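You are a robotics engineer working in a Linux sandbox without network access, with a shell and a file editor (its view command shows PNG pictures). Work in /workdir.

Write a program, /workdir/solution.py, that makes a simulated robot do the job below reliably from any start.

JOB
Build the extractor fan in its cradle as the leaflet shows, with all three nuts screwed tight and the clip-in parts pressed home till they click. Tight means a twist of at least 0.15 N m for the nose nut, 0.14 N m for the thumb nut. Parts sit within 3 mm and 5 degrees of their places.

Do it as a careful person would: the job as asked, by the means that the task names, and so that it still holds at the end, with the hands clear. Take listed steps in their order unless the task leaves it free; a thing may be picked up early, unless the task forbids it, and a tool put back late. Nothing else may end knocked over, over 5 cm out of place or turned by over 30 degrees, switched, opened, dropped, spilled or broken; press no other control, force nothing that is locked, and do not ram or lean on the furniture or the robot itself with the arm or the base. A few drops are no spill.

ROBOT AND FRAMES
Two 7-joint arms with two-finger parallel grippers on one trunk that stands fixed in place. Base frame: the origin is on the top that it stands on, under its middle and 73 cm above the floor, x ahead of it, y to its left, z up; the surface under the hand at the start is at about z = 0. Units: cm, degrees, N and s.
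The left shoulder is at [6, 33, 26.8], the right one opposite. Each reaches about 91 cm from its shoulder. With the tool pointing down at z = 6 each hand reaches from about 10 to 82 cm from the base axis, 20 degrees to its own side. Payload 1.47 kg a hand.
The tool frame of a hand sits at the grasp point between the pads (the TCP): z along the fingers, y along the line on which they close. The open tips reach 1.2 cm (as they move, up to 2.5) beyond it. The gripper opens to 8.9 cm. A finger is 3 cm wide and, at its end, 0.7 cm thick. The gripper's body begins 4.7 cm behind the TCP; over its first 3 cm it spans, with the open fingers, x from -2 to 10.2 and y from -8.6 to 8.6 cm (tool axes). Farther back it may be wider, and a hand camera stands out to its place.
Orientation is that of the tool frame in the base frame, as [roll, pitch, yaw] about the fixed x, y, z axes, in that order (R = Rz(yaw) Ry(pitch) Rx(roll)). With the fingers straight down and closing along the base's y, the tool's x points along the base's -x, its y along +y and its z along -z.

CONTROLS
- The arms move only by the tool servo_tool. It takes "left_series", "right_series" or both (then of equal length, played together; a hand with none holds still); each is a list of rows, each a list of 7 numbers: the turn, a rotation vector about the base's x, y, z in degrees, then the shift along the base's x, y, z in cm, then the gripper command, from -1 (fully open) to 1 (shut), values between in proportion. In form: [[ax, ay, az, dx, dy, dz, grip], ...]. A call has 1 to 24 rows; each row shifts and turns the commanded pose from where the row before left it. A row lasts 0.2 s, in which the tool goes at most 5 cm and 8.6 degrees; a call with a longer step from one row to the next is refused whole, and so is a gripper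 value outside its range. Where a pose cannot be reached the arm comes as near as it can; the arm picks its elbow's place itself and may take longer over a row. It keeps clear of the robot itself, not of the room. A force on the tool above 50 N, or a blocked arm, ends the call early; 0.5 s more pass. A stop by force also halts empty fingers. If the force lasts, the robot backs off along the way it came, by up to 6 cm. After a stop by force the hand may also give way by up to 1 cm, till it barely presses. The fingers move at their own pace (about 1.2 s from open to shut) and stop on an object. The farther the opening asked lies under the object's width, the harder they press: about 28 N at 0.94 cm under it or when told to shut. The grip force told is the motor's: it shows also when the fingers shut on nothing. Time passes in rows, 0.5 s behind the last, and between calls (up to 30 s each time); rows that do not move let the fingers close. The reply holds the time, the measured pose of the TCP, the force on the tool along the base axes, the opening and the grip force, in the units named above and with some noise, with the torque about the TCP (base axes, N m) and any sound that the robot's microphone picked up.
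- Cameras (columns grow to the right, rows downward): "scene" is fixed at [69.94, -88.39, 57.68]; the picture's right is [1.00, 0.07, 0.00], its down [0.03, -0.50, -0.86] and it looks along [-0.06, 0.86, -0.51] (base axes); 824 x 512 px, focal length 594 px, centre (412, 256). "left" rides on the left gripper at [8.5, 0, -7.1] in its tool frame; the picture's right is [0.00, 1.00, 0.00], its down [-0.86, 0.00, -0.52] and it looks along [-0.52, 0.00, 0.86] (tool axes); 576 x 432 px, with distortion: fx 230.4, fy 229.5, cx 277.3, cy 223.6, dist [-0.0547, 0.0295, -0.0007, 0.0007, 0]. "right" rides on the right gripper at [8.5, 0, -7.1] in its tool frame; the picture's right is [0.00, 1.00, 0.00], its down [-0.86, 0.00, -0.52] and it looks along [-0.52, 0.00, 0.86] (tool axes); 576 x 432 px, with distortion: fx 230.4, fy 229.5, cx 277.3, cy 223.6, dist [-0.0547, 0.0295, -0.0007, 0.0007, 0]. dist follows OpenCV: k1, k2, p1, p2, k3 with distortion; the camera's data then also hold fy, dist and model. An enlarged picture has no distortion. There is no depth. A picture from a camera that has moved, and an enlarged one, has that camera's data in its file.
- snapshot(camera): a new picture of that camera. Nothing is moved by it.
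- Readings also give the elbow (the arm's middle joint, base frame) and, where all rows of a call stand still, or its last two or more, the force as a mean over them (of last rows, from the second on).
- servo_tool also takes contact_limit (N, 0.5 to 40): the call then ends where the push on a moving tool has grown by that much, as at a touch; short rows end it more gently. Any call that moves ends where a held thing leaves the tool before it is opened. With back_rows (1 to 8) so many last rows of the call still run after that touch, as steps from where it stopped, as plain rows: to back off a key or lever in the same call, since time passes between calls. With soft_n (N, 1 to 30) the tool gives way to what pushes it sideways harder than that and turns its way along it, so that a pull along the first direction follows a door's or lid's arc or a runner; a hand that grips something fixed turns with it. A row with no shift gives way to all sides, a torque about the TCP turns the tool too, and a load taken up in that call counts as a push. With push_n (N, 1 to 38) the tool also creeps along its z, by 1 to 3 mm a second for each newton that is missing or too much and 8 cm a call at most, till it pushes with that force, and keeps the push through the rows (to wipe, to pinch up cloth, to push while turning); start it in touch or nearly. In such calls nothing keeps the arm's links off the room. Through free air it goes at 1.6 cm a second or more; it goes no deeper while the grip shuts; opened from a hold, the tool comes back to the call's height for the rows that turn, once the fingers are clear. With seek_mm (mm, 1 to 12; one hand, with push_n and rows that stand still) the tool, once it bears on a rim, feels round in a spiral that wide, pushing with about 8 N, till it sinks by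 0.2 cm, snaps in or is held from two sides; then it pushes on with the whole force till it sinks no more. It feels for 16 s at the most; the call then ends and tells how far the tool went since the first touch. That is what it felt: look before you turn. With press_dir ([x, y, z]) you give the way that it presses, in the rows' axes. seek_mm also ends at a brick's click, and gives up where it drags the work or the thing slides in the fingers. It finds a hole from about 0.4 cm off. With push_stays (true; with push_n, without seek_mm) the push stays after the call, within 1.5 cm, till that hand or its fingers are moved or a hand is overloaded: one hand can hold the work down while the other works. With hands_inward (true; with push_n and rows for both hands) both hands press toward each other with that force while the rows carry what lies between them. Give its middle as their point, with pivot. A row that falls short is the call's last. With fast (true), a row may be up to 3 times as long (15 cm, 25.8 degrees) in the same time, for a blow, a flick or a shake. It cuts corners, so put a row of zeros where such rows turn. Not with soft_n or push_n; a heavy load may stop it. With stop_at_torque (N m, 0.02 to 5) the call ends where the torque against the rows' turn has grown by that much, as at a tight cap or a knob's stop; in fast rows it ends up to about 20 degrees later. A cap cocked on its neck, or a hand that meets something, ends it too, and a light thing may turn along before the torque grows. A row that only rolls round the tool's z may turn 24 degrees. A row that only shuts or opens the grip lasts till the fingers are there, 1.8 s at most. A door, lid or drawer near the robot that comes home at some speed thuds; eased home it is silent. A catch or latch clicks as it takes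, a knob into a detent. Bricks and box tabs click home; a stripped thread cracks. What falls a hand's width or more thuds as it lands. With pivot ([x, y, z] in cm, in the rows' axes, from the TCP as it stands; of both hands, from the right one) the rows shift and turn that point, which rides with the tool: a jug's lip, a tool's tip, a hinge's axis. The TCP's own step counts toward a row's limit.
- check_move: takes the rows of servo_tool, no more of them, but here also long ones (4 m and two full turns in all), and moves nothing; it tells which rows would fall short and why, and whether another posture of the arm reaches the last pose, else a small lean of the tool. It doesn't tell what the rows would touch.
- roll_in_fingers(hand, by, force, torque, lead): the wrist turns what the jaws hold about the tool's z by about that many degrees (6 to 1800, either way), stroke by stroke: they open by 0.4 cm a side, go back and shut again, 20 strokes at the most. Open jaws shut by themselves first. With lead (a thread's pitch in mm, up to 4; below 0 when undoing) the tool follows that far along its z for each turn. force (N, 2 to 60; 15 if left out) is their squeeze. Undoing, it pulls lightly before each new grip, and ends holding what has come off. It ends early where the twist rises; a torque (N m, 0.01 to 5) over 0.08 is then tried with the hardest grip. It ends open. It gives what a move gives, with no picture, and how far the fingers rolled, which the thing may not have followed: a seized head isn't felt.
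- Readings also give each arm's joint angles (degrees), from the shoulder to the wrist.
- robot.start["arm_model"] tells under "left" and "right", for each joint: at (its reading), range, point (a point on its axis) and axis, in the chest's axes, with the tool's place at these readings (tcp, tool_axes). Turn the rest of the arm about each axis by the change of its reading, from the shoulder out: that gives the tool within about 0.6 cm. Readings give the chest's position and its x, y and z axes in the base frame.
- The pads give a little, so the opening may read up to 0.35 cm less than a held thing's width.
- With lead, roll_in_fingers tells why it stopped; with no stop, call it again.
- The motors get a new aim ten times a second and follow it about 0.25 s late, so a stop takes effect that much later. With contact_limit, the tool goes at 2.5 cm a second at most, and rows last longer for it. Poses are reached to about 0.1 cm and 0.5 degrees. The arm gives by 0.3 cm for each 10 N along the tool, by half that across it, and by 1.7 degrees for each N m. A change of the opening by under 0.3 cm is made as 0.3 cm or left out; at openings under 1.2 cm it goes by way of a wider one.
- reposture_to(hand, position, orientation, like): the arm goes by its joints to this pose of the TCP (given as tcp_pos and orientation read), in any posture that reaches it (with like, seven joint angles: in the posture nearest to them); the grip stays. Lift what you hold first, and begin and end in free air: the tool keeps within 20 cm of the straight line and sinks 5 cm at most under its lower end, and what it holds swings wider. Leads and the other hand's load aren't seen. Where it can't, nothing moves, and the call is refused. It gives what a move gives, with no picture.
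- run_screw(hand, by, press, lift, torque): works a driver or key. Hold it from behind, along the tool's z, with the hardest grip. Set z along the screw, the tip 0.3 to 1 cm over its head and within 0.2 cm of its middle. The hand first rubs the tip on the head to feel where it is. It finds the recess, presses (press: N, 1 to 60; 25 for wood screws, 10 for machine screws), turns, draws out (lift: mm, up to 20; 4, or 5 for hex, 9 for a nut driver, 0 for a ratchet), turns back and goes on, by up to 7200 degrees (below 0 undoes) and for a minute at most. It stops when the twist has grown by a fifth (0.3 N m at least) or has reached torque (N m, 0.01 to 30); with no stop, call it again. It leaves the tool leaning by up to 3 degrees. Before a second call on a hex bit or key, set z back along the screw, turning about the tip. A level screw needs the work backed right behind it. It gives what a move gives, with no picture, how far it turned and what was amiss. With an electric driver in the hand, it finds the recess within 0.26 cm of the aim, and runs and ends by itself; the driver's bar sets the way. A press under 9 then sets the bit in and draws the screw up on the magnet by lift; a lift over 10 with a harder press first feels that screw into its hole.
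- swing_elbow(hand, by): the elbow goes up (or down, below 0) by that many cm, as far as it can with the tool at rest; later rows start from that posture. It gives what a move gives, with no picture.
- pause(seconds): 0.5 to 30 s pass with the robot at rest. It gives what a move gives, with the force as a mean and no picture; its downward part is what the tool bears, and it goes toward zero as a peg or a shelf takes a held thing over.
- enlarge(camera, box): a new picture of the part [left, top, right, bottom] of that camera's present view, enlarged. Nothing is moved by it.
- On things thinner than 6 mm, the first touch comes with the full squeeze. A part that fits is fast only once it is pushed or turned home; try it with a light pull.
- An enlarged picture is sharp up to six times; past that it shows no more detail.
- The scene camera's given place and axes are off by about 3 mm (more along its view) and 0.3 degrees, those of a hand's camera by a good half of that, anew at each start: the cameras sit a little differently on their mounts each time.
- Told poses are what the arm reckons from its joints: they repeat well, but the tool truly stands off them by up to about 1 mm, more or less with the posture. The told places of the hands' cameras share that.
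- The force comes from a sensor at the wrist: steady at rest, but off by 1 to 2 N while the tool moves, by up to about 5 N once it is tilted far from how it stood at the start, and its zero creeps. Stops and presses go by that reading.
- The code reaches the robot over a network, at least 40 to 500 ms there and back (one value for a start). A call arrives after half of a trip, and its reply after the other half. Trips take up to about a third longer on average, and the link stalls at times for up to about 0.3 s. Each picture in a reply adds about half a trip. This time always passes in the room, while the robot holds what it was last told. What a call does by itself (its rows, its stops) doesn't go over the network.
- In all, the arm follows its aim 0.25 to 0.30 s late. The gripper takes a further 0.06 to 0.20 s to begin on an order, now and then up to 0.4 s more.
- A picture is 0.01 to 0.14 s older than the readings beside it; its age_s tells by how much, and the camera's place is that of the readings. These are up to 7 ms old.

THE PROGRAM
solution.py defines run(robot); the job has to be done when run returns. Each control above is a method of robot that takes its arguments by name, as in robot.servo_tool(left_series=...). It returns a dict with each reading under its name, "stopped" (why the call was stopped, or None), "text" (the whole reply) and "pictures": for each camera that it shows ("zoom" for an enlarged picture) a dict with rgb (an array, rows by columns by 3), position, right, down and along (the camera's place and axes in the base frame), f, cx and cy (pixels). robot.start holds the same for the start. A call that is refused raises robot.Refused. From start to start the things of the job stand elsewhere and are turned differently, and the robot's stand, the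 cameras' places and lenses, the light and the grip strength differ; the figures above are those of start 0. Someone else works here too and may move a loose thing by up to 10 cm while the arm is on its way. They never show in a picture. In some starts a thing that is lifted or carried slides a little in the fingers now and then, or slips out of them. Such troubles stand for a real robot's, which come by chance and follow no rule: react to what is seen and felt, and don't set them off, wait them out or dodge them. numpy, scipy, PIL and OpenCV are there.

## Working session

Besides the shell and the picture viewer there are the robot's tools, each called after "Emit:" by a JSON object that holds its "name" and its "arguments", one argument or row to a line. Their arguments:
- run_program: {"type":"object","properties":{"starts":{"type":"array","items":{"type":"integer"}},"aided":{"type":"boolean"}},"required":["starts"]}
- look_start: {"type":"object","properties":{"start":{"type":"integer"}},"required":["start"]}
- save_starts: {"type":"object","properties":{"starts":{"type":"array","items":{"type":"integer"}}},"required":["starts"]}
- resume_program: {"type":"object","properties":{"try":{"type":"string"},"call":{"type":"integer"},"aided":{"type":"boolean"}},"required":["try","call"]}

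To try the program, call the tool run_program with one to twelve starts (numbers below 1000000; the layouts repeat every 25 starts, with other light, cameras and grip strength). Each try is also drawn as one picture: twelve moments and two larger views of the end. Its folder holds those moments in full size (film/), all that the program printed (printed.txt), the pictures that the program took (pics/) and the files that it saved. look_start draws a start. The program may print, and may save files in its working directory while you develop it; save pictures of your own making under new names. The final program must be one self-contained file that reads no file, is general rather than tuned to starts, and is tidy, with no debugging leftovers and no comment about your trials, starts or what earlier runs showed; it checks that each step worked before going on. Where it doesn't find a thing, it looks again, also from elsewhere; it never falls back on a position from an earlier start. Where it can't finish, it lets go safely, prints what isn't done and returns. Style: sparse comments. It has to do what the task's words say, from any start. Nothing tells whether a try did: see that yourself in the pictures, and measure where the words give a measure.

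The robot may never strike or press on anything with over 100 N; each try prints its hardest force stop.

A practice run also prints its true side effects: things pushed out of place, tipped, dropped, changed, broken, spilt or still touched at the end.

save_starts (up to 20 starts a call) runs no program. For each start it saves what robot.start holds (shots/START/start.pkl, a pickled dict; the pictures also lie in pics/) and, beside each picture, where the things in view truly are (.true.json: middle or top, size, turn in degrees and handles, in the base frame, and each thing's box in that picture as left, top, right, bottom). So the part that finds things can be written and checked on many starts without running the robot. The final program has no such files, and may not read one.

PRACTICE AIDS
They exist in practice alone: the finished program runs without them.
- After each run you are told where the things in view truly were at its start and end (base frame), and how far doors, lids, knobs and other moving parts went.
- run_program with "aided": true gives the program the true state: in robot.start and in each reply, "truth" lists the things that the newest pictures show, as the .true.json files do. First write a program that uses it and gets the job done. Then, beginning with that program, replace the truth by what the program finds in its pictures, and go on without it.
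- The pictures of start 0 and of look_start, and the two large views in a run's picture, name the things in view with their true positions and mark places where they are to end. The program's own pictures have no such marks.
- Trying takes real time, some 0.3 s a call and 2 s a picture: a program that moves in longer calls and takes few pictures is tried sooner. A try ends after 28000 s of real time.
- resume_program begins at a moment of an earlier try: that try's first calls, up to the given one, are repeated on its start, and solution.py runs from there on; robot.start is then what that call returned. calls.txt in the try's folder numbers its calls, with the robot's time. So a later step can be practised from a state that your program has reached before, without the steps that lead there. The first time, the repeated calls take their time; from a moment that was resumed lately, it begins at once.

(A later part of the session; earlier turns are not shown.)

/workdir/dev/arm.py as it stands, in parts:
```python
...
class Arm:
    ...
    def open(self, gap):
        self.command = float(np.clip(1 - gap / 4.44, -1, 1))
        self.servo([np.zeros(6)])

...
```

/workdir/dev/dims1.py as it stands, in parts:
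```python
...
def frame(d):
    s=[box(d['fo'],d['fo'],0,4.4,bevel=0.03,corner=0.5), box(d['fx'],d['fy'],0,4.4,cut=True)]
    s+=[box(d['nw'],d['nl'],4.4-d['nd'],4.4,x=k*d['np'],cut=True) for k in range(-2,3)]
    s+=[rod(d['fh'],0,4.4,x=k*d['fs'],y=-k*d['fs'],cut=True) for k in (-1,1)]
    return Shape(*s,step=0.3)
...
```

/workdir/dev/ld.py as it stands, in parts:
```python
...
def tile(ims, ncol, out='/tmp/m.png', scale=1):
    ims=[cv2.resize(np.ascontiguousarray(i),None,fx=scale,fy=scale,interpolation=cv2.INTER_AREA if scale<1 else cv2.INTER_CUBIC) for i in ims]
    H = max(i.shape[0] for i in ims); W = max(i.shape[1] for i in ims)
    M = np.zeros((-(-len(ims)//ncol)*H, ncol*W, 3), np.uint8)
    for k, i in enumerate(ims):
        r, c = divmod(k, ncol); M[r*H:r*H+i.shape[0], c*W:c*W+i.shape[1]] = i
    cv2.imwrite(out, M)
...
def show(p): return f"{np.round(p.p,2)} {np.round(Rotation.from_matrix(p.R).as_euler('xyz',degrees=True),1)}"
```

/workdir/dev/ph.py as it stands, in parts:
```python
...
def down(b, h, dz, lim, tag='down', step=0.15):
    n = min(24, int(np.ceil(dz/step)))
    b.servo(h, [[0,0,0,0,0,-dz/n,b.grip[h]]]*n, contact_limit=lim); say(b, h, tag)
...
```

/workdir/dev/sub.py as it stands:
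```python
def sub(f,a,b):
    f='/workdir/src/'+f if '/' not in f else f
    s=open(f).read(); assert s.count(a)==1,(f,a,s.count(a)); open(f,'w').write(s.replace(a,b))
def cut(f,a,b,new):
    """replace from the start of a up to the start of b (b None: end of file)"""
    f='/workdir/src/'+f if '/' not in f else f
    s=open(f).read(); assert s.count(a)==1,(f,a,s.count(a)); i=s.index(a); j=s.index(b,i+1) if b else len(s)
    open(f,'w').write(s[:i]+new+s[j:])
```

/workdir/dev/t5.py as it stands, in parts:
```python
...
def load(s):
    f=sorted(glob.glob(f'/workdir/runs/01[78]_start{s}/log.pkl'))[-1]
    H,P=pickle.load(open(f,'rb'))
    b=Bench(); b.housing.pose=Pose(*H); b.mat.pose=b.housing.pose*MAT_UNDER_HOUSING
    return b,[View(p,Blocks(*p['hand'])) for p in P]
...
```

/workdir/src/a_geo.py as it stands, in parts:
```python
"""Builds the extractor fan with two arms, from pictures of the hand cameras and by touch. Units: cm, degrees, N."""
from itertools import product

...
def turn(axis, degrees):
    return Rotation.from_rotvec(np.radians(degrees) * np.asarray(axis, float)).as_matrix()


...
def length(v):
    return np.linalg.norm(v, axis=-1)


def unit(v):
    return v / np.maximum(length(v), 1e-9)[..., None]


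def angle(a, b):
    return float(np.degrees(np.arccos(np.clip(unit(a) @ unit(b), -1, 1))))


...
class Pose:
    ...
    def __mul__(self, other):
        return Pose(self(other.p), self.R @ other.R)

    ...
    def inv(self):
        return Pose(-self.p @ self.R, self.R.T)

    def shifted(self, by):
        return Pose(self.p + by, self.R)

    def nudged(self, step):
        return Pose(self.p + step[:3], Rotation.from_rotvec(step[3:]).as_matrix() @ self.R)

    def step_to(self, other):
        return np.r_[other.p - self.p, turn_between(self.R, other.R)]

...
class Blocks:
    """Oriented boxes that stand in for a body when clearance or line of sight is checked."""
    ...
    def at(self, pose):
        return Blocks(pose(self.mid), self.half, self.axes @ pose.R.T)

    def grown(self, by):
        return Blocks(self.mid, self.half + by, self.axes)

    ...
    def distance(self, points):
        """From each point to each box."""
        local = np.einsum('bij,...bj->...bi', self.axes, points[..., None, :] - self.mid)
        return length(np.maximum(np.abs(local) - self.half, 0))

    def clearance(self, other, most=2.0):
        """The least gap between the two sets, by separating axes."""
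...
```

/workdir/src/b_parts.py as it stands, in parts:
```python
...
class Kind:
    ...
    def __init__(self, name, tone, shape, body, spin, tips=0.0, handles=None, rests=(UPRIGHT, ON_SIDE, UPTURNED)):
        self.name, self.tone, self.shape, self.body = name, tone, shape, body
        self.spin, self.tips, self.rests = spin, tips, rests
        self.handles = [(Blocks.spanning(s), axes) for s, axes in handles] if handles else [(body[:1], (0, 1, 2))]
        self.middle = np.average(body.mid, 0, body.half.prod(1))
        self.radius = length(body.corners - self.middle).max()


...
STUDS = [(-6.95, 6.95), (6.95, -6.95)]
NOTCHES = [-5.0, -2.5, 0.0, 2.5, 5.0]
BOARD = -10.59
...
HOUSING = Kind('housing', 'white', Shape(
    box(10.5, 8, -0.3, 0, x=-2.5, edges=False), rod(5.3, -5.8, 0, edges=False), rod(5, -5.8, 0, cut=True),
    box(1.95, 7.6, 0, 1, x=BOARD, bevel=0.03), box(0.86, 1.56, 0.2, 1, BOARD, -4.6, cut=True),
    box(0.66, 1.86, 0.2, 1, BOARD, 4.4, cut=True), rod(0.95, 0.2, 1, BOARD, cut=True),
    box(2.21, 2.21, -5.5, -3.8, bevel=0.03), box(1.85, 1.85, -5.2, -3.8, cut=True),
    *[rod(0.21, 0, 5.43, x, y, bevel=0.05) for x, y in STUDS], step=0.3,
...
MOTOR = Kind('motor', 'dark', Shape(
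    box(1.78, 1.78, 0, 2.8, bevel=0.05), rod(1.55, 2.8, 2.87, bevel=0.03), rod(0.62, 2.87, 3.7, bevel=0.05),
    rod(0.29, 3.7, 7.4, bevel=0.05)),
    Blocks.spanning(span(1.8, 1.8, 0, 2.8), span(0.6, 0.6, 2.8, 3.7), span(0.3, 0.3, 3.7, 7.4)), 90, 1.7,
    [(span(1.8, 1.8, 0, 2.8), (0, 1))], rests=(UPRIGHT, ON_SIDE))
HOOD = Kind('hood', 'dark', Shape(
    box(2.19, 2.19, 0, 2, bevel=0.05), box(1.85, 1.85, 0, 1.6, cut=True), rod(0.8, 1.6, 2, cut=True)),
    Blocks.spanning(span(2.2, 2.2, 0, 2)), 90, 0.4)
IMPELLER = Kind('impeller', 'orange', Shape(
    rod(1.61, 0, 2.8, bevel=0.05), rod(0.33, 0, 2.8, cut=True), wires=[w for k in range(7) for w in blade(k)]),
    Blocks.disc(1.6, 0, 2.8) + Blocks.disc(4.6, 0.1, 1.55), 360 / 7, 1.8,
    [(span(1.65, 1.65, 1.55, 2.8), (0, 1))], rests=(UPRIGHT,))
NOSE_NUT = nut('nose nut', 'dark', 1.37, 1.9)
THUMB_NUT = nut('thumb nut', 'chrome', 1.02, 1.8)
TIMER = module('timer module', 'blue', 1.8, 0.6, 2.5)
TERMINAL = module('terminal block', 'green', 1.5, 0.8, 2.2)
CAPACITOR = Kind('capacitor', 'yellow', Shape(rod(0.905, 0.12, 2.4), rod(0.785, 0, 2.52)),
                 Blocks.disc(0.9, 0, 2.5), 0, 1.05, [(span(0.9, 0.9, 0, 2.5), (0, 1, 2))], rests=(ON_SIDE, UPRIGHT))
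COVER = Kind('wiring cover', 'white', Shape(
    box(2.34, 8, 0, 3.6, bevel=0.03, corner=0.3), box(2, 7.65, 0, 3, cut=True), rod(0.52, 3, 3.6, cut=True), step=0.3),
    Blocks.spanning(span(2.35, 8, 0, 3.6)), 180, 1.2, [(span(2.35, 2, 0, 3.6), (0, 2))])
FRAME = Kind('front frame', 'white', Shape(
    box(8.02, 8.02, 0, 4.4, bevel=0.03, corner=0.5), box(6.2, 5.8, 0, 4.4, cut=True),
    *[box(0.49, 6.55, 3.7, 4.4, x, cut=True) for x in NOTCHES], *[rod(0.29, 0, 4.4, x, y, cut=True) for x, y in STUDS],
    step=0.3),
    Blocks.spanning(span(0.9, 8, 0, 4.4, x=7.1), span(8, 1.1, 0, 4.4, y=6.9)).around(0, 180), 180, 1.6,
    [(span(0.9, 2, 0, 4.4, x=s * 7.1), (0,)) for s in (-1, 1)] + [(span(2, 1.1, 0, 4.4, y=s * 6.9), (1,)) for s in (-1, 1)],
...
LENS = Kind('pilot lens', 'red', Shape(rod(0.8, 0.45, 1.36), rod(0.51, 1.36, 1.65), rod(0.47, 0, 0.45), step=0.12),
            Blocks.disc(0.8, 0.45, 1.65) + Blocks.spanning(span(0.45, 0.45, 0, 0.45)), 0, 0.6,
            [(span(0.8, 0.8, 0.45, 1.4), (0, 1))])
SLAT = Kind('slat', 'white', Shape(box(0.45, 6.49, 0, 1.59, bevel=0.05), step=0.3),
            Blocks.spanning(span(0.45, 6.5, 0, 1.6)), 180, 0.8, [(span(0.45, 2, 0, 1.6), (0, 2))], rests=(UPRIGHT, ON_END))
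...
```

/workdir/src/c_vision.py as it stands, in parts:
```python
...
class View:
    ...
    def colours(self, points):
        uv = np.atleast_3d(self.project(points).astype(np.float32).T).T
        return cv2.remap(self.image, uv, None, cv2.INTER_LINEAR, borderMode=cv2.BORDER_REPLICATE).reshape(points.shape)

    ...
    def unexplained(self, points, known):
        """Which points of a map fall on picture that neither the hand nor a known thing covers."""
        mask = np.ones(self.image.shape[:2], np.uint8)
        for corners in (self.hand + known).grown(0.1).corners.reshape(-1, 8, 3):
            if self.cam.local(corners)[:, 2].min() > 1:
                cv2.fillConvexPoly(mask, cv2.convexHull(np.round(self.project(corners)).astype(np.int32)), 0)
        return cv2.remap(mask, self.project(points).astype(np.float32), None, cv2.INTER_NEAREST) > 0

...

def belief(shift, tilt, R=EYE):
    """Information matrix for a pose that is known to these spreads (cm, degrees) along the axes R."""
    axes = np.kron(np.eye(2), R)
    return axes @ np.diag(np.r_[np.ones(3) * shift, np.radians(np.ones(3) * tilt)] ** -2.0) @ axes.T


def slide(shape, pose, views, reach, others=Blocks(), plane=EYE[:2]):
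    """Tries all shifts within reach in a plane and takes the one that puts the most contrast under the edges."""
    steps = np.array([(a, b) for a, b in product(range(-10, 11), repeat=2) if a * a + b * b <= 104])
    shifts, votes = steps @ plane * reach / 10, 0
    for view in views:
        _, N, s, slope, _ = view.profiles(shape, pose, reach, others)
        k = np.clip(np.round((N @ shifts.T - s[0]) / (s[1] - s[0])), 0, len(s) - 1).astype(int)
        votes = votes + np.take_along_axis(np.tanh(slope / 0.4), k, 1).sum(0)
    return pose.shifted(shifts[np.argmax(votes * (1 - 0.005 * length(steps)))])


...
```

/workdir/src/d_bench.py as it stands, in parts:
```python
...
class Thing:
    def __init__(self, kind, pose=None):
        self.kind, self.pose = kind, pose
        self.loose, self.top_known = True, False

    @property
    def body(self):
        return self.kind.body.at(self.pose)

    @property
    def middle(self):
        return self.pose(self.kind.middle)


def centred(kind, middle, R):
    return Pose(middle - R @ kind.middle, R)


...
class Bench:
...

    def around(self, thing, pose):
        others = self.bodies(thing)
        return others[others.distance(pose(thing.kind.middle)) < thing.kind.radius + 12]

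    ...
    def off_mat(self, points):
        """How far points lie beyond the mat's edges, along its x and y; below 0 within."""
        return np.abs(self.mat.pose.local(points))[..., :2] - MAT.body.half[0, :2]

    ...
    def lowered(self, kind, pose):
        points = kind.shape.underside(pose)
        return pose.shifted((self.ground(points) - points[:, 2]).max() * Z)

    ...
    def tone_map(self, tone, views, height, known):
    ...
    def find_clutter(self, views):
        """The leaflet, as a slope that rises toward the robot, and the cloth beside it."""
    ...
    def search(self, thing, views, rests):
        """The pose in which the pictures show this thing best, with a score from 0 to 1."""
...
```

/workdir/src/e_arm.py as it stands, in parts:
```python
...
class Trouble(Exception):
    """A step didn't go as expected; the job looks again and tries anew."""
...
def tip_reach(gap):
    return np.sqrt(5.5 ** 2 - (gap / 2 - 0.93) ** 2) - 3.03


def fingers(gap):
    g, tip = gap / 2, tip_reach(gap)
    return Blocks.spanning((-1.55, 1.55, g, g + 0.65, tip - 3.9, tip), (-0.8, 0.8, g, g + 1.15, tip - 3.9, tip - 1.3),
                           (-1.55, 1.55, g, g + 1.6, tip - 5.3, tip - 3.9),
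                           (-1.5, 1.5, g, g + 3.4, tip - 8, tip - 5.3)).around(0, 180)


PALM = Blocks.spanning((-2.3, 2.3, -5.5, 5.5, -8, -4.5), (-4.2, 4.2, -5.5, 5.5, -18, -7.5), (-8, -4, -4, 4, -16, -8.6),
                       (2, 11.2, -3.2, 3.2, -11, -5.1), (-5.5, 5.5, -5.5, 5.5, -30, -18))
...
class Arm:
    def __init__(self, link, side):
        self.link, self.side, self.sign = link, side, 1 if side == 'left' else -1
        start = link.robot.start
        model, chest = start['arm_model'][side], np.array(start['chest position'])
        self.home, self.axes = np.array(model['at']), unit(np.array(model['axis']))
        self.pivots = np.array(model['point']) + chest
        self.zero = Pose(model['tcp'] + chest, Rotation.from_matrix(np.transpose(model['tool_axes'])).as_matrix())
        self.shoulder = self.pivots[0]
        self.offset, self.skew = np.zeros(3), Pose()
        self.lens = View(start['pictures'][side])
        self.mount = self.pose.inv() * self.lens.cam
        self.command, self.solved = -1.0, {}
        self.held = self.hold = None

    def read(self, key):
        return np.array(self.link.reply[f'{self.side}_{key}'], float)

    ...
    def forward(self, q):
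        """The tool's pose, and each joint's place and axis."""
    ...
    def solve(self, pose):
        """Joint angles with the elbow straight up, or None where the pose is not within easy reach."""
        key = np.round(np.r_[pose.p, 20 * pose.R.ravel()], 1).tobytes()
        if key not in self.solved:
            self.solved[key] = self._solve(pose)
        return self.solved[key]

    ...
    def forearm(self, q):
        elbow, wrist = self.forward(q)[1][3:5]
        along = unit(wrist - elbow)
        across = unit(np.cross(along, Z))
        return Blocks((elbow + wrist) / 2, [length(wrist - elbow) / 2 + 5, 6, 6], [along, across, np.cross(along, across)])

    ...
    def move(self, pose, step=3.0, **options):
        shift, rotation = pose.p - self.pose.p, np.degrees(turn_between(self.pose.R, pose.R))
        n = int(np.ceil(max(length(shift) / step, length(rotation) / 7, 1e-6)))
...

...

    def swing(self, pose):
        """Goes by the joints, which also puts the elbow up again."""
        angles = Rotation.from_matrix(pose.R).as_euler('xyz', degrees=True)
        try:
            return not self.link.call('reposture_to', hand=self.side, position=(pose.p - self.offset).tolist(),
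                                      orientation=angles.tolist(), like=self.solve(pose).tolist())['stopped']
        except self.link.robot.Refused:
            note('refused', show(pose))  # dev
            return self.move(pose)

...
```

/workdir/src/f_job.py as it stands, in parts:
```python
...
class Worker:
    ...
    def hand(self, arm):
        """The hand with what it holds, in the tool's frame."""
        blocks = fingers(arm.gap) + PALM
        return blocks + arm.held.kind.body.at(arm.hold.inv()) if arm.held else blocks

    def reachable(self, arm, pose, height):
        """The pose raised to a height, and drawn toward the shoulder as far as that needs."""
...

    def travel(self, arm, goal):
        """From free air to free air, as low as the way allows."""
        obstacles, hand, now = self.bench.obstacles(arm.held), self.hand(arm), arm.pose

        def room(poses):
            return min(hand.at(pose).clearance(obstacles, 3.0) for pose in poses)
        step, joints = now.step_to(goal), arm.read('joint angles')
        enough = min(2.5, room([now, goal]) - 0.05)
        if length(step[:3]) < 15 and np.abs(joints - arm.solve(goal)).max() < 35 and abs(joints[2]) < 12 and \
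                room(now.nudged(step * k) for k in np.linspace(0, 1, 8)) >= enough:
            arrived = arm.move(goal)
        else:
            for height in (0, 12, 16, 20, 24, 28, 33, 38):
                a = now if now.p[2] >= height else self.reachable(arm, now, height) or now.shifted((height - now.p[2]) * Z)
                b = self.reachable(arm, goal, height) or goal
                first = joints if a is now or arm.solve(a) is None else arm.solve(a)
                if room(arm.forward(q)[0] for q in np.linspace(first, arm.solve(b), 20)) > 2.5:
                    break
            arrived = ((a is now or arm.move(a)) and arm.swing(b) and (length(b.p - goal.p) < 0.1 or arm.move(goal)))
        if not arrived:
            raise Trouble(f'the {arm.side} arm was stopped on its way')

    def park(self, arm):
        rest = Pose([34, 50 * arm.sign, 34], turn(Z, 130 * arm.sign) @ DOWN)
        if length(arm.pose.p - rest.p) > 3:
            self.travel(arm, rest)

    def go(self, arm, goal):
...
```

```bash
cd /workdir && python3 - <<'EOF'
exec(open('/workdir/dev/sub.py').read())
sub('b_parts.py',"""        self.spin, self.tips, self.rests = spin, tips, rests
""","""        self.spin, self.tips, self.rests = spin, tips, rests
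        self.round = spin not in (90, 180, 360)
""")
open('src/b_parts.py','a').write('''MARKED = (TIMER, TERMINAL, CAPACITOR)


class Seat:
    """A part's place in the frame of its base. It meets the base at the height entry over that, and is free at clear."""

    def __init__(self, kind, fix, at, entry, clear=None, yaw=0, base=HOUSING):
        self.kind, self.fix, self.base = kind, fix, base
        self.pose, self.entry, self.clear = Pose(at, turn(Z, yaw)), entry, clear or entry


SEATS = [
    Seat(MOTOR, 'set', (0, 0, -5.2), 1.4, 5.2),
    Seat(HOOD, 'click', (0, 0, -3.8), 1.4, 6.0),
    Seat(IMPELLER, 'set', (0, 0, -1.6), 3.8),
    Seat(NOSE_NUT, 'screw', (0, 0, 1.2), 1.0),
    Seat(TIMER, 'click', (BOARD, 4.4, 0.2), 0.8, yaw=90),
    Seat(CAPACITOR, 'click', (BOARD, 0, 0.2), 0.8),
    Seat(TERMINAL, 'click', (BOARD, -4.6, 0.2), 0.8, yaw=90),
    Seat(COVER, 'click', (BOARD, 0, 0), 1.0, 2.8),
    Seat(FRAME, 'set', (0, 0, 0), 5.4),
    *[Seat(THUMB_NUT, 'screw', (x, y, 4.4), 1.0) for x, y in STUDS],
    Seat(LENS, 'click', (0, 0, 3.15), 0.45, base=COVER),
    *[Seat(SLAT, 'click', (x, 0, 3.7), 0.7, base=FRAME) for x in NOTCHES],
]
''')
cut('c_vision.py','def belief(','def slide(','''def belief(shift, tilt, R=EYE, lever=0 * Z):
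    """Information matrix for a pose that is known to these spreads (cm, degrees) along the axes R, at the lever's end."""
    axes = np.kron(np.eye(2), R.T) @ np.block([[EYE, np.cross(EYE, lever).T], [0 * EYE, EYE]])
    return axes.T @ np.diag(np.r_[np.ones(3) * shift, np.radians(np.ones(3) * tilt)] ** -2.0) @ axes


''')
sub('d_bench.py',"""    @property
    def middle(self):
        return self.pose(self.kind.middle)
""","""    @property
    def middle(self):
        return self.pose(self.kind.middle)

    def flip(self):
        self.pose = centred(self.kind, self.middle, self.pose.R @ turn(Y, 180))
""")
sub('d_bench.py',"""    def around(self, thing""","""    def base(self, seat):
        return next((t for t in self.things if t.kind is seat.base), self.housing)

    def around(self, thing""")
sub('e_arm.py',"""    def swing(self, pose):""","""    def settle(self, pose):
        for _ in range(5):
            error = self.pose.step_to(pose)
            if length(error[:2]) < 0.035 and abs(error[2]) < 0.08 and np.degrees(length(error[3:])) < 0.3:
                return
            self.move(pose, contact_limit=8)

    def swing(self, pose):""")
sub('e_arm.py',"self.held = self.hold = None","self.held = self.grasp = None")
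sub('f_job.py',"arm.held.kind.body.at(arm.hold.inv())","arm.held.kind.body.at(arm.grasp.hold.inv())")
cut('f_job.py','    def travel(self','    def park(self','''    def travel(self, arm, goal):
        """From free air to free air, as low as the way allows."""
        obstacles, hand, now = self.bench.obstacles(arm.held), self.hand(arm), arm.pose

        def room(poses):
            return min(hand.at(pose).clearance(obstacles, 3.0) for pose in poses)

        def line(a, b):
            return [a.nudged(a.step_to(b) * k) for k in np.linspace(0, 1, 8)]
        joints, enough = arm.read('joint angles'), min(2.5, room([now, goal])) * 0.7 - 0.05
        if length(goal.p - now.p) < 15 and np.abs(joints - arm.solve(goal)).max() < 35 and abs(joints[2]) < 12 and \\
                room(line(now, goal)) >= enough:
            arrived = arm.move(goal)
        else:
            for height in (0, 12, 16, 20, 24, 28, 33, 38):
                a = now if now.p[2] >= height else self.reachable(arm, now, height) or now.shifted((height - now.p[2]) * Z)
                b = self.reachable(arm, goal, height) or goal
                first = joints if a is now or arm.solve(a) is None else arm.solve(a)
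                if room(arm.forward(q)[0] for q in np.linspace(first, arm.solve(b), 20)) > 2.5:
                    break
            over = self.reachable(arm, goal, goal.p[2] + 5) or goal
            ways = [a][:a is not now], [over, goal] if b.p[2] > over.p[2] + 1 else [goal][:length(b.p - goal.p) > 0.1]
            arrived = all(map(arm.move, ways[0])) and arm.swing(b) and all(map(arm.move, ways[1]))
        if not arrived:
            raise Trouble(f'the {arm.side} arm was stopped on its way')

''')
open('src/g_plan.py','w').write('''

# ---------------------------------------------------------------- grasps and places

class Grasp:
    """hold: the tool's pose in the part's frame. slack: how far each jaw stands off the part before and after."""

    def __init__(self, hold, width, slack=0.5):
        self.hold, self.width, self.slack = hold, width, slack

    @property
    def opening(self):
        return self.width + 2 * self.slack


def grasp_at(tip, y, z, width):
    return Grasp(Pose(tip - z * tip_reach(width), np.c_[np.cross(y, z), y, z]), width)


def closings(kind, up):
    """The handles, each with a nearly level direction for the jaws and its width that way."""
    for handle, axes in kind.handles:
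        ways = [sign * EYE[i] for i in axes for sign in (1, -1)]
        if kind.round:
            level = unit(np.cross(up + 1e-6 * X, Z))
            ways = [way for way in ways if way[2]] + [turn(Z, a) @ level for a in range(0, 360, 20)]
        yield from ((handle, way, 2 * handle.half[0] @ way ** 2) for way in ways if abs(way @ up) < 0.5)


def fitting_grasps(kind):
    return [grasp_at(handle.mid[0] * [1, 1, 0] + kind.tips * Z, y, -Z, width) for handle, y, width in closings(kind, Z)]


@lru_cache(None)
def moving_grasps(kind, up, new_up):
    """Grasps that take a part lying with one side up and can put it down with another side up, the best first."""
    ups, found = unit(np.array([up, new_up])), []
    floors = (kind.body.corners @ ups.T).min(0) + 0.17
    for handle, y, width in closings(kind, ups[0]):
        a = X if abs(y[2]) > 0.5 else Z
        b = np.cross(y, a)
        ha, hb = handle.half[0] @ a ** 2, 0.4 if kind.round and a is Z else handle.half[0] @ b ** 2
        u, v = np.mgrid[-0.9:0.91:0.2, -0.9:0.91:0.2].reshape(2, -1, 1)
        face = handle.mid[0] + u * ha * a + v * hb * b
        for tilt in range(-55, 56, 5):
            z = turn(y, tilt) @ unit((ups[0] @ y) * y - ups[0])
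            x = np.cross(y, z)
            if (ups @ x).min() < -0.6 or (ups @ z).max() > -0.55 or abs(ups[1] @ y) > 0.3:
                continue
            edge = np.abs(ups @ x) * 1.55 + np.abs(ups @ y) * (width / 2 + 1.2)
            for shift, back in product((0, -0.5, 0.5, -1, 1), (0, 0.3, 0.7)):
                start = handle.mid[0] + shift * x
                depth = min(((ups @ start - edge - floors) / -(ups @ z)).min(), ((face - start) @ z).max(), 1.2) - back
                pad = (np.abs((face - start) @ x) < 1.5) & ((face - start) @ z < depth)
                area = pad.mean() * 4 * ha * hb
                if area > 0.5:
                    lean = sum(angle(z, -way) for way in ups) + 15 * max(0, -(ups @ x).min())
                    cost = lean + 40 / min(area, 4) + 12 * abs(shift) + 10 * back + 3 * width
                    found.append((cost, grasp_at(start + depth * z, y, z, width)))
    return [grasp for _, grasp in sorted(found, key=lambda f: f[0])]


def rest_side(kind, up):
    """The side that is up when the part has settled from this lean."""
    if kind.round and abs(up[2]) < 0.7:
        return unit(up * [1, 1, 0])
    return np.where(np.abs(up) == np.abs(up).max(), np.sign(up), 0)


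def key(v):
    return tuple(np.round(v, 2) + 0.0)


class Planner:
    def __init__(self, bench, arms):
        self.bench, self.arms = bench, arms
        self.margin = 0.2
        self.taken = Blocks()

    def scene(self, *without):
        return self.bench.obstacles(*without) + self.bench.bodies(*without).grown(self.margin)

    def hover(self, arm, tool):
        """A pose behind this one, from which the part can be looked at and approached."""
        poses = (tool.shifted(-back * tool.R[:, 2]) for back in (7, 5, 3.5))
        return next((pose for pose in poses if arm.solve(pose) is not None), None)

    def workable(self, arm, kind, pose, grasp, scene, slacks=(0.6, 0.3)):
        """The grasp with as much slack as there is room for, or None where the arm cannot hold the part so."""
        tool = pose * grasp.hold
        if length(tool([0, 0, -24.5]) - arm.shoulder) > 73 or PALM.at(tool).clearance(scene) < 0.5:
            return None
        for slack in slacks:
            jaws = fingers(grasp.width + 2 * slack)
            if (jaws + fingers(grasp.width)).at(tool).clearance(scene) > 0.05 and \\
                    (jaws + PALM).at(grasp.hold).clearance(kind.body) > 0.05:
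                q = arm.solve(tool)
                if q is not None and self.hover(arm, tool) and arm.forearm(q).clearance(scene) > 1:
                    return Grasp(grasp.hold, grasp.width, slack)
                return None
        return None

    def seatings(self, arm, thing, seat, grasp):
        """The turns about its axis at which this arm can put the part on its seat, the handiest first."""
        scene, place, found = self.bench.obstacles(thing), self.bench.base(seat).pose * seat.pose, []
        for yaw in range(0, 360, 30 if seat.kind.round else seat.kind.spin):
            turned = Pose(R=turn(Z, yaw))
            if self.workable(arm, seat.kind, place * turned, grasp, scene, [0.25]):
                found.append((abs(arm.solve(place * turned * grasp.hold)[6]), turned))
        return [turned for _, turned in sorted(found, key=lambda f: f[0])]

    def picks(self, kind, pose, grasps, scene):
        arms = sorted(self.arms, key=lambda arm: length(pose.p - arm.shoulder))
        for slack, grasp, arm in product((0.6, 0.3), grasps, arms):
            if roomy := self.workable(arm, kind, pose, grasp, scene, [slack]):
                yield arm, roomy

    def onward(self, thing, pose, seat, scene):
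        """Picks that bring the part nearer its seat, each with the side that is up after it; None for the seat itself."""
        kind, up = thing.kind, pose.R[2]
        if up[2] > 0.997:
            for arm, grasp in self.picks(kind, pose, fitting_grasps(kind), scene):
                if self.seatings(arm, thing, seat, grasp):
                    yield arm, grasp, None
        elif kind in (SLAT, COVER) and abs(up[0]) > 0.7:
            side = np.sign(up[0]) * X
            grasps = [grasp_at(kind.middle + end * 3.6 * Y - side * (kind.body.half[0, 0] - 0.17), sign * Z, -side,
                               2 * kind.body.half[0, 2]) for end, sign in product((1, -1), (1, -1))]
            yield from ((arm, grasp, Z) for arm, grasp in self.picks(kind, pose, grasps, scene))
        else:
            for side in [Z] if up[2] > -0.5 else [Y, -Y, X, -X]:
                grasps = moving_grasps(kind, key(up), key(side))[:150]
                yield from ((arm, grasp, side) for arm, grasp in self.picks(kind, pose, grasps, scene))

    def spots(self, thing):
        """Bare places on the mat, the roomy and near ones first."""
        bench, size = self.bench, min(thing.kind.radius, 2 if thing.kind is MOTOR else 99)
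        grid = bench.mat.pose(np.mgrid[-14:14.1:1.0, -40:40.1:1.0, 0:1].reshape(3, -1).T)
        others = bench.bodies(thing) + self.taken
        room = np.minimum(others.distance(grid).min(1), others.distance(grid + 5.8 * Z).min(1)) - size
        cost = 0.12 * length(grid - thing.middle) + 0.15 * np.abs(grid[:, 0] - 48) - np.minimum(room, 7)
        cost[(room < 0.5 - 0.3 * size) | (bench.off_mat(grid).max(1) > -min(size + 1.5, 8.5))] = np.inf
        for _ in range(25):
            i = cost.argmin()
            if cost[i] == np.inf:
                return
            yield grid[i]
            cost[length(grid - grid[i]) < 5] = np.inf

    def places(self, arm, thing, grasp, side):
        """Poses on the mat, with that side up, at which this arm can put the part down."""
        kind, scene = thing.kind, self.scene(thing) + self.taken
        bodies = self.bench.bodies(thing) + self.taken
        level = turn(unit(np.cross(side + 1e-6 * X, Z)), angle(side, Z))
        now = Pose(R=thing.pose.R @ level.T).yaw
        for spot in self.spots(thing):
            for yaw in sorted(range(-180, 180, 30), key=abs):
                pose = self.bench.lowered(kind, centred(kind, spot, turn(Z, now + yaw) @ level))
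                if kind.body.at(pose).clearance(bodies) > 1 and self.workable(arm, kind, pose, grasp, scene, [0.6]):
                    yield pose

    def relocations(self, thing, scene):
        up = thing.pose.R[2]
        side = rest_side(thing.kind, up)
        grasps = moving_grasps(thing.kind, key(up), key(side))[:400]
        return ((arm, grasp, side) for arm, grasp in self.picks(thing.kind, thing.pose, grasps, scene))

    def next_move(self, thing, seat, relocate=False):
        """(part, arm, grasp, place); a place of None is the seat. The part may be a neighbour that is in the way."""
        for self.margin in (0.25, 0.05):
            scene = self.scene(thing)
            for picks in (self.onward(thing, thing.pose, seat, scene), self.relocations(thing, scene))[relocate:]:
                for arm, grasp, side in islice(picks, 6):
                    if side is None:
                        return thing, arm, grasp, None
                    if abs(grasp.hold.R[:, 1] @ side) > 0.7:
                        return thing, arm, grasp, OTHER_HAND
                    for place in islice(self.places(arm, thing, grasp, side), 40):
                        if any(self.onward(thing, place, seat, scene)):
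                            return thing, arm, grasp, place
            near = [t for t in self.bench.things if t.loose and t.pose and t is not thing]
            for other in sorted(near, key=lambda t: t.body.clearance(thing.body, 9))[:3]:
                if other.body.clearance(thing.body, 9) < 6 and any(self.relocations(thing, self.scene(thing, other))):
                    for arm, grasp, side in islice(self.relocations(other, self.scene(other)), 4):
                        for place in self.places(arm, other, grasp, side):
                            if other.kind.body.at(place).clearance(thing.body, 9) > 7:
                                return other, arm, grasp, place
        return None


OTHER_HAND = 'other hand'
''')
sub('a_geo.py',"from itertools import product","from functools import lru_cache\nfrom itertools import islice, product")
EOF
cat > dev/t6.py <<'EOF'
# offline planning test on survey data
exec(open('/workdir/dev/t5.py').read().split("if __name__=='__main__':\n    from")[0])
import os
class FakeRobot:
    def __init__(self,s): self.start=pickle.load(open(f'/workdir/shots/{s}/start.pkl','rb'))
def plan(s):
    b,V=load(s); f=f'/workdir/dev/poses{s}.pkl'
    if not os.path.exists(f):
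        for th in b.things: th.pose,_=b.search(th,V,th.kind.rests[:1+(th.kind is SLAT)])
        pickle.dump([(t.pose.p,t.pose.R) for t in b.things],open(f,'wb'))
    for t,p in zip(b.things,pickle.load(open(f,'rb'))): t.pose=Pose(*p)
    b.find_clutter(V); w=Worker(FakeRobot(s)); w.bench=b; P=Planner(b,w.arms); out=[]
    for seat in SEATS:
        t0=time.time(); th=min((t for t in b.things if t.kind is seat.kind and t.loose),key=lambda t:round(t.pose.tilt/10))
        if th.kind in MARKED and FLIP: th.flip()
        line=''
        for k in range(6):
            m=P.next_move(th,seat)
            if m is None: line+=' STUCK'; break
            t,arm,g,place=m; tool=t.pose*g.hold
            line+=f" {arm.side[0]}{'' if t is th else '['+t.kind.name+']'}{angle(tool.R[:,2],-Z):.0f}{'*' if g.slack<.5 else ''}{'!' if P.margin<.1 else ''}"
            if place is None: break
            if place is OTHER_HAND:
                line+='H'; place=b.lowered(t.kind,Pose([48,15,3]))
            else: line+=f"/{angle((place*g.hold).R[:,2],-Z):.0f}@{place.p[0]:.0f},{place.p[1]:.0f}"
            t.pose=place
        th.pose=b.base(seat).pose*seat.pose; th.loose=False
        dt=time.time()-t0
        if line not in (' l0',' r0') or dt>3: out.append(f'{seat.kind.name[:5]}{line}'+(f' ({dt:.0f}s)' if dt>3 else ''))
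    return f'{s}: '+' | '.join(out)
FLIP='-f' in sys.argv
if __name__=='__main__':
    from multiprocessing import Pool
    cv2.setNumThreads(1)
    with Pool(2) as p:
        for r in p.imap(plan,[int(a) for a in sys.argv[1:] if a.isdigit()]): print(r,flush=True)
EOF
time OMP_NUM_THREADS=1 python3 dev/t6.py 0 1 2 3 4 5 6 7 8 9 10 11
```

```text
0: timer r10/10@59,-45 r55/35@58,-46 r0 | capac STUCK | termi r10/10@42,12 l35/55@52,4 l0 | thumb l0/0@48,11 r0 | slat l0*/0@46,13 l0 | slat l0H l0
1: motor r0/29@43,10 l0 | impel r13/0@47,11 l0 | timer r15*/15@54,10 r55/35@48,11 r0 | capac r0/0@49,10 r35/55@53,9 l0 | termi r0/0@44,-45 r35/55@50,-46 r0 | thumb l0/0@48,12 r0 | pilot r5/5@47,-34 r0 | slat l0* | slat l0H l0
2: motor l1/23@61,8 l0 | timer r0/0@51,-44 r55/35@51,-45 r0 | capac r35/55@54,-46 r0 | termi r10/33@61,-45 r55/35@60,-45 r0 | thumb l0/0@48,13 r0 | slat l0H l0
3: timer r20/20@53,-44 r55/35@53,-46 r0 | capac r5/5@52,-44 r35/55@53,-45 r0 | termi r0/0@46,-45 r35/55@53,-45 r0 | thumb l0/0@48,12 r0
4: timer r0/0@60,-44 r55/35@47,-45 r0 | capac r55*/35@46,-46 r0 | termi r35/55@60,-45 r0
5: motor l0/31@52,7 l0 | timer r0/0@57,-44 r55/35@57,-46 r0 | capac r0/0@56,-45 r35/55@56,-47 r0 | termi r35/42@41,-46 r0 | thumb l0/0@48,12 r0 | slat l0H l0
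6: motor r0/23@54,7 l0 | timer r[wiring cover]0/0@48,11 r0/0@64,-24 r55/35@65,-27 r0 | capac r35/55@64,-44 r0 | termi r10*/10@45,-44 r35/55@64,-46 r0 | thumb l0/0@48,11 r0
7: impel r10/0@56,10 l0 | timer r0/0@62,-44 r55/35@62,-46 r0 | capac r35/55@49,-47 r0 | termi r35/55@53,-46 r0
8: impel r13/1@53,9 l0 | timer r[capacitor]0/0@47,-47 r0/0@52,9 l55/35@53,9 r0 | capac r0/0@47,-46 r35/55@53,-46 r0 | termi r0/0@47,-46 r35/55@53,-46 r0 | thumb l0/0@48,12 r0 | pilot STUCK
9: motor l13/19@52,7 l0 | timer r[capacitor]0*/0@59,-47 r0/0@49,-43 r55/35@44,-46 r0 | capac r0/0@60,-45 r35/55@60,-46 r0 | termi r35/55@53,-45 r0 | thumb l0/0@48,13 r0
10: impel r13/0@44,4 l0 | timer r0/0@55,-49 r55/35@55,-51 r0 | capac r0/0@39,-51 r35/55@55,-52 r0 | termi r0/0@43,-49 r35/55@48,-51 r0
11: motor l0/24@54,9 l0 | nose  l5/37@48,11 l0 | timer r18/19@50,-44 r55/35@49,-45 r0 | capac r10/10@49,-45 r35/55@49,-46 r0 | termi r0/0@46,-45 r35/55@52,-44 r0 | thumb l0/0@48,13 r0 | slat l0H l0
real	1m18.726s
user	2m24.567s
sys	0m0.729s
```

```bash
cd /workdir && cat > /tmp/a.py <<'EOF'
exec(open('/workdir/dev/t6.py').read().split("if __name__=='__main__':\n    from multiprocessing import Pool\n    cv2")[0])
s=0
b,V=load(s)
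for t,p in zip(b.things,pickle.load(open(f'/workdir/dev/poses{s}.pkl','rb'))): t.pose=Pose(*p)
b.find_clutter(V); w=Worker(FakeRobot(s)); w.bench=b; P=Planner(b,w.arms)
th=[t for t in b.things if t.kind is CAPACITOR][0]; print(show(th.pose),th.middle,b.off_mat(th.middle),th.pose.R[2])
print(b.clutter.mid,b.clutter.half)
up=th.pose.R[2]; G=moving_grasps(th.kind,key(up),key(rest_side(th.kind,up))); print(len(G))
for g in G[:400:25]:
    tool=th.pose*g.hold
    print(round(g.width,1),tool.R[:,1],tool.R[:,2],[round(B.at(tool).clearance(O),2) for B in (fingers(g.width+.6),PALM) for O in (b.bodies(th),b.clutter,b.mat.body)], w.arms[1].solve(tool))
EOF
OMP_NUM_THREADS=1 python3 /tmp/a.py
```

```text
[ 34.57 -31.95   0.9 ] [90.   0.  50.5] [ 35.54 -32.74   0.9 ] [  1.96 -17.29] [-0.  1. -0.]
[[ 25.27   2.62  14.78]
 [ 23.   -48.5    1.75]
 [ 25.   -48.25   1.75]
 [ 27.   -49.     1.75]
 [ 29.   -49.12   1.75]
 [ 31.   -49.38   1.75]
 [ 33.   -51.12   1.75]] [[ 1.   34.38 19.  ]
 [ 1.   11.25  1.75]
 [ 1.   11.    1.75]
 [ 1.    9.5   1.75]
 [ 1.    9.62  1.75]
 [ 1.    9.12  1.75]
 [ 1.    5.88  1.75]]
684
2.5 [ 0.77 -0.64 -0.  ] [-0. -0. -1.] [np.float64(-0.13), np.float64(-2.01), np.float64(-0.73), np.float64(1.51), np.float64(-1.8), 2.0] None
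2.5 [ 0.77 -0.64 -0.  ] [-0. -0. -1.] [np.float64(-0.33), np.float64(-2.37), np.float64(-1.0), np.float64(1.51), np.float64(-1.29), 2.0] None
1.8 [ 0.64  0.77 -0.  ] [-0.07  0.06 -1.  ] [np.float64(0.02), np.float64(-1.69), np.float64(-0.05), np.float64(1.61), np.float64(-4.62), 2.0] None
1.8 [-0.64 -0.77  0.  ] [ 0.07 -0.06 -1.  ] [np.float64(0.53), np.float64(-1.36), np.float64(-0.36), 2.0, np.float64(-2.49), 2.0] None
2.5 [ 0.77 -0.64 -0.  ] [-0.11 -0.13 -0.98] [np.float64(-0.2), np.float64(-1.56), np.float64(-0.45), np.float64(0.31), np.float64(-1.14), 2.0] [  3.33  -2.7    0.   158.5  -14.01  31.82 -34.72]
1.8 [-0.64 -0.77  0.  ] [ 0.07 -0.06 -1.  ] [np.float64(0.53), np.float64(-1.69), np.float64(-0.04), 2.0, np.float64(-2.83), 2.0] None
1.8 [ 0.64  0.77 -0.  ] [ 0.07 -0.06 -1.  ] [np.float64(0.21), np.float64(-0.81), np.float64(-0.66), np.float64(1.82), np.float64(-5.58), 2.0] None
2.5 [-0.77  0.64  0.  ] [ 0.11  0.13 -0.98] [np.float64(0.01), np.float64(-2.28), np.float64(-0.82), np.float64(1.5), np.float64(-1.97), 2.0] None
2.5 [ 0.77 -0.64 -0.  ] [-0.11 -0.13 -0.98] [np.float64(-0.86), np.float64(-2.3), np.float64(-1.0), np.float64(0.31), np.float64(-0.35), 2.0] [  5.38  -0.93   0.   156.39 -13.24  32.33 -33.42]
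2.5 [-0.77  0.64  0.  ] [ 0.06  0.07 -1.  ] [np.float64(-0.11), np.float64(-2.02), np.float64(-0.22), 2.0, np.float64(-1.24), 2.0] None
2.5 [ 0.77 -0.64 -0.  ] [-0.17 -0.2  -0.97] [np.float64(-0.3), np.float64(-1.5), np.float64(-0.15), np.float64(-0.66), np.float64(-0.97), 2.0] [  5.05  -0.8    0.   155.64 -17.73  37.15 -30.14]
2.5 [-0.77  0.64  0.  ] [-0.17 -0.2  -0.97] [np.float64(-0.01), np.float64(-1.34), np.float64(-0.15), np.float64(1.36), np.float64(-0.76), 2.0] [  5.23  -1.33   0.   155.53 -17.42  37.79 149.66]
2.5 [ 0.77 -0.64 -0.  ] [ 0.22  0.26 -0.94] [np.float64(0.69), np.float64(-1.97), np.float64(-0.19), np.float64(1.99), np.float64(-1.72), 2.0] None
1.8 [-0.64 -0.77  0.  ] [-0.13  0.11 -0.98] [np.float64(0.17), np.float64(-1.71), np.float64(0.31), np.float64(0.73), np.float64(-0.08), 2.0] [ -1.56  -3.61   0.   158.37  10.98  33.65  28.41]
1.8 [ 0.64  0.77 -0.  ] [-0.2   0.16 -0.97] [np.float64(-0.03), np.float64(-1.6), np.float64(0.27), np.float64(1.37), np.float64(-2.7), 2.0] None
2.5 [-0.77  0.64  0.  ] [-0.27 -0.33 -0.91] [np.float64(-0.74), np.float64(-1.84), np.float64(-0.54), np.float64(0.81), np.float64(0.32), 2.0] None
```

```bash
cd /workdir && cat > /tmp/a.py <<'EOF'
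exec(open('/workdir/dev/t6.py').read().split("if __name__=='__main__':\n    from multiprocessing import Pool\n    cv2")[0])
print(FakeRobot(0).start['arm_model']['right']['range'])
ims=[]
for s in (0,3,6,9):
    b,V=load(s)
    for t,p in zip(b.things,pickle.load(open(f'/workdir/dev/poses{s}.pkl','rb'))): t.pose=Pose(*p)
    P=b.MAP[:100]
    acc=0;n=0
    for v in V:
        m=v.unexplained(P,b.bodies())[...,None]; acc=acc+v.colours(P)*m; n=n+m
    im=(acc/np.maximum(n,1))[::-1,::-1,::-1].astype(np.uint8)
    g=b.tone_map('grey',V,0.,b.bodies())[:100][::-1,::-1]
    ims+= [im,np.dstack([g]*3).__mul__(255).astype(np.uint8)]
tile(ims,2,scale=1.5)
EOF
OMP_NUM_THREADS=1 python3 /tmp/a.py; ls runs/018_start3/film
```

```text
[[-175.0, 175.0], [-116.0, 118.0], [-175.0, 175.0], [-3.0, 181.0], [-175.0, 175.0], [-95.0, 178.0], [-175.0, 175.0]]
00_0s.png
01_5s.png
02_12s.png
03_20s.png
04_28s.png
05_34s.png
06_49s.png
07_59s.png
08_64s.png
09_69s.png
10_77s.png
11_81s.png
```

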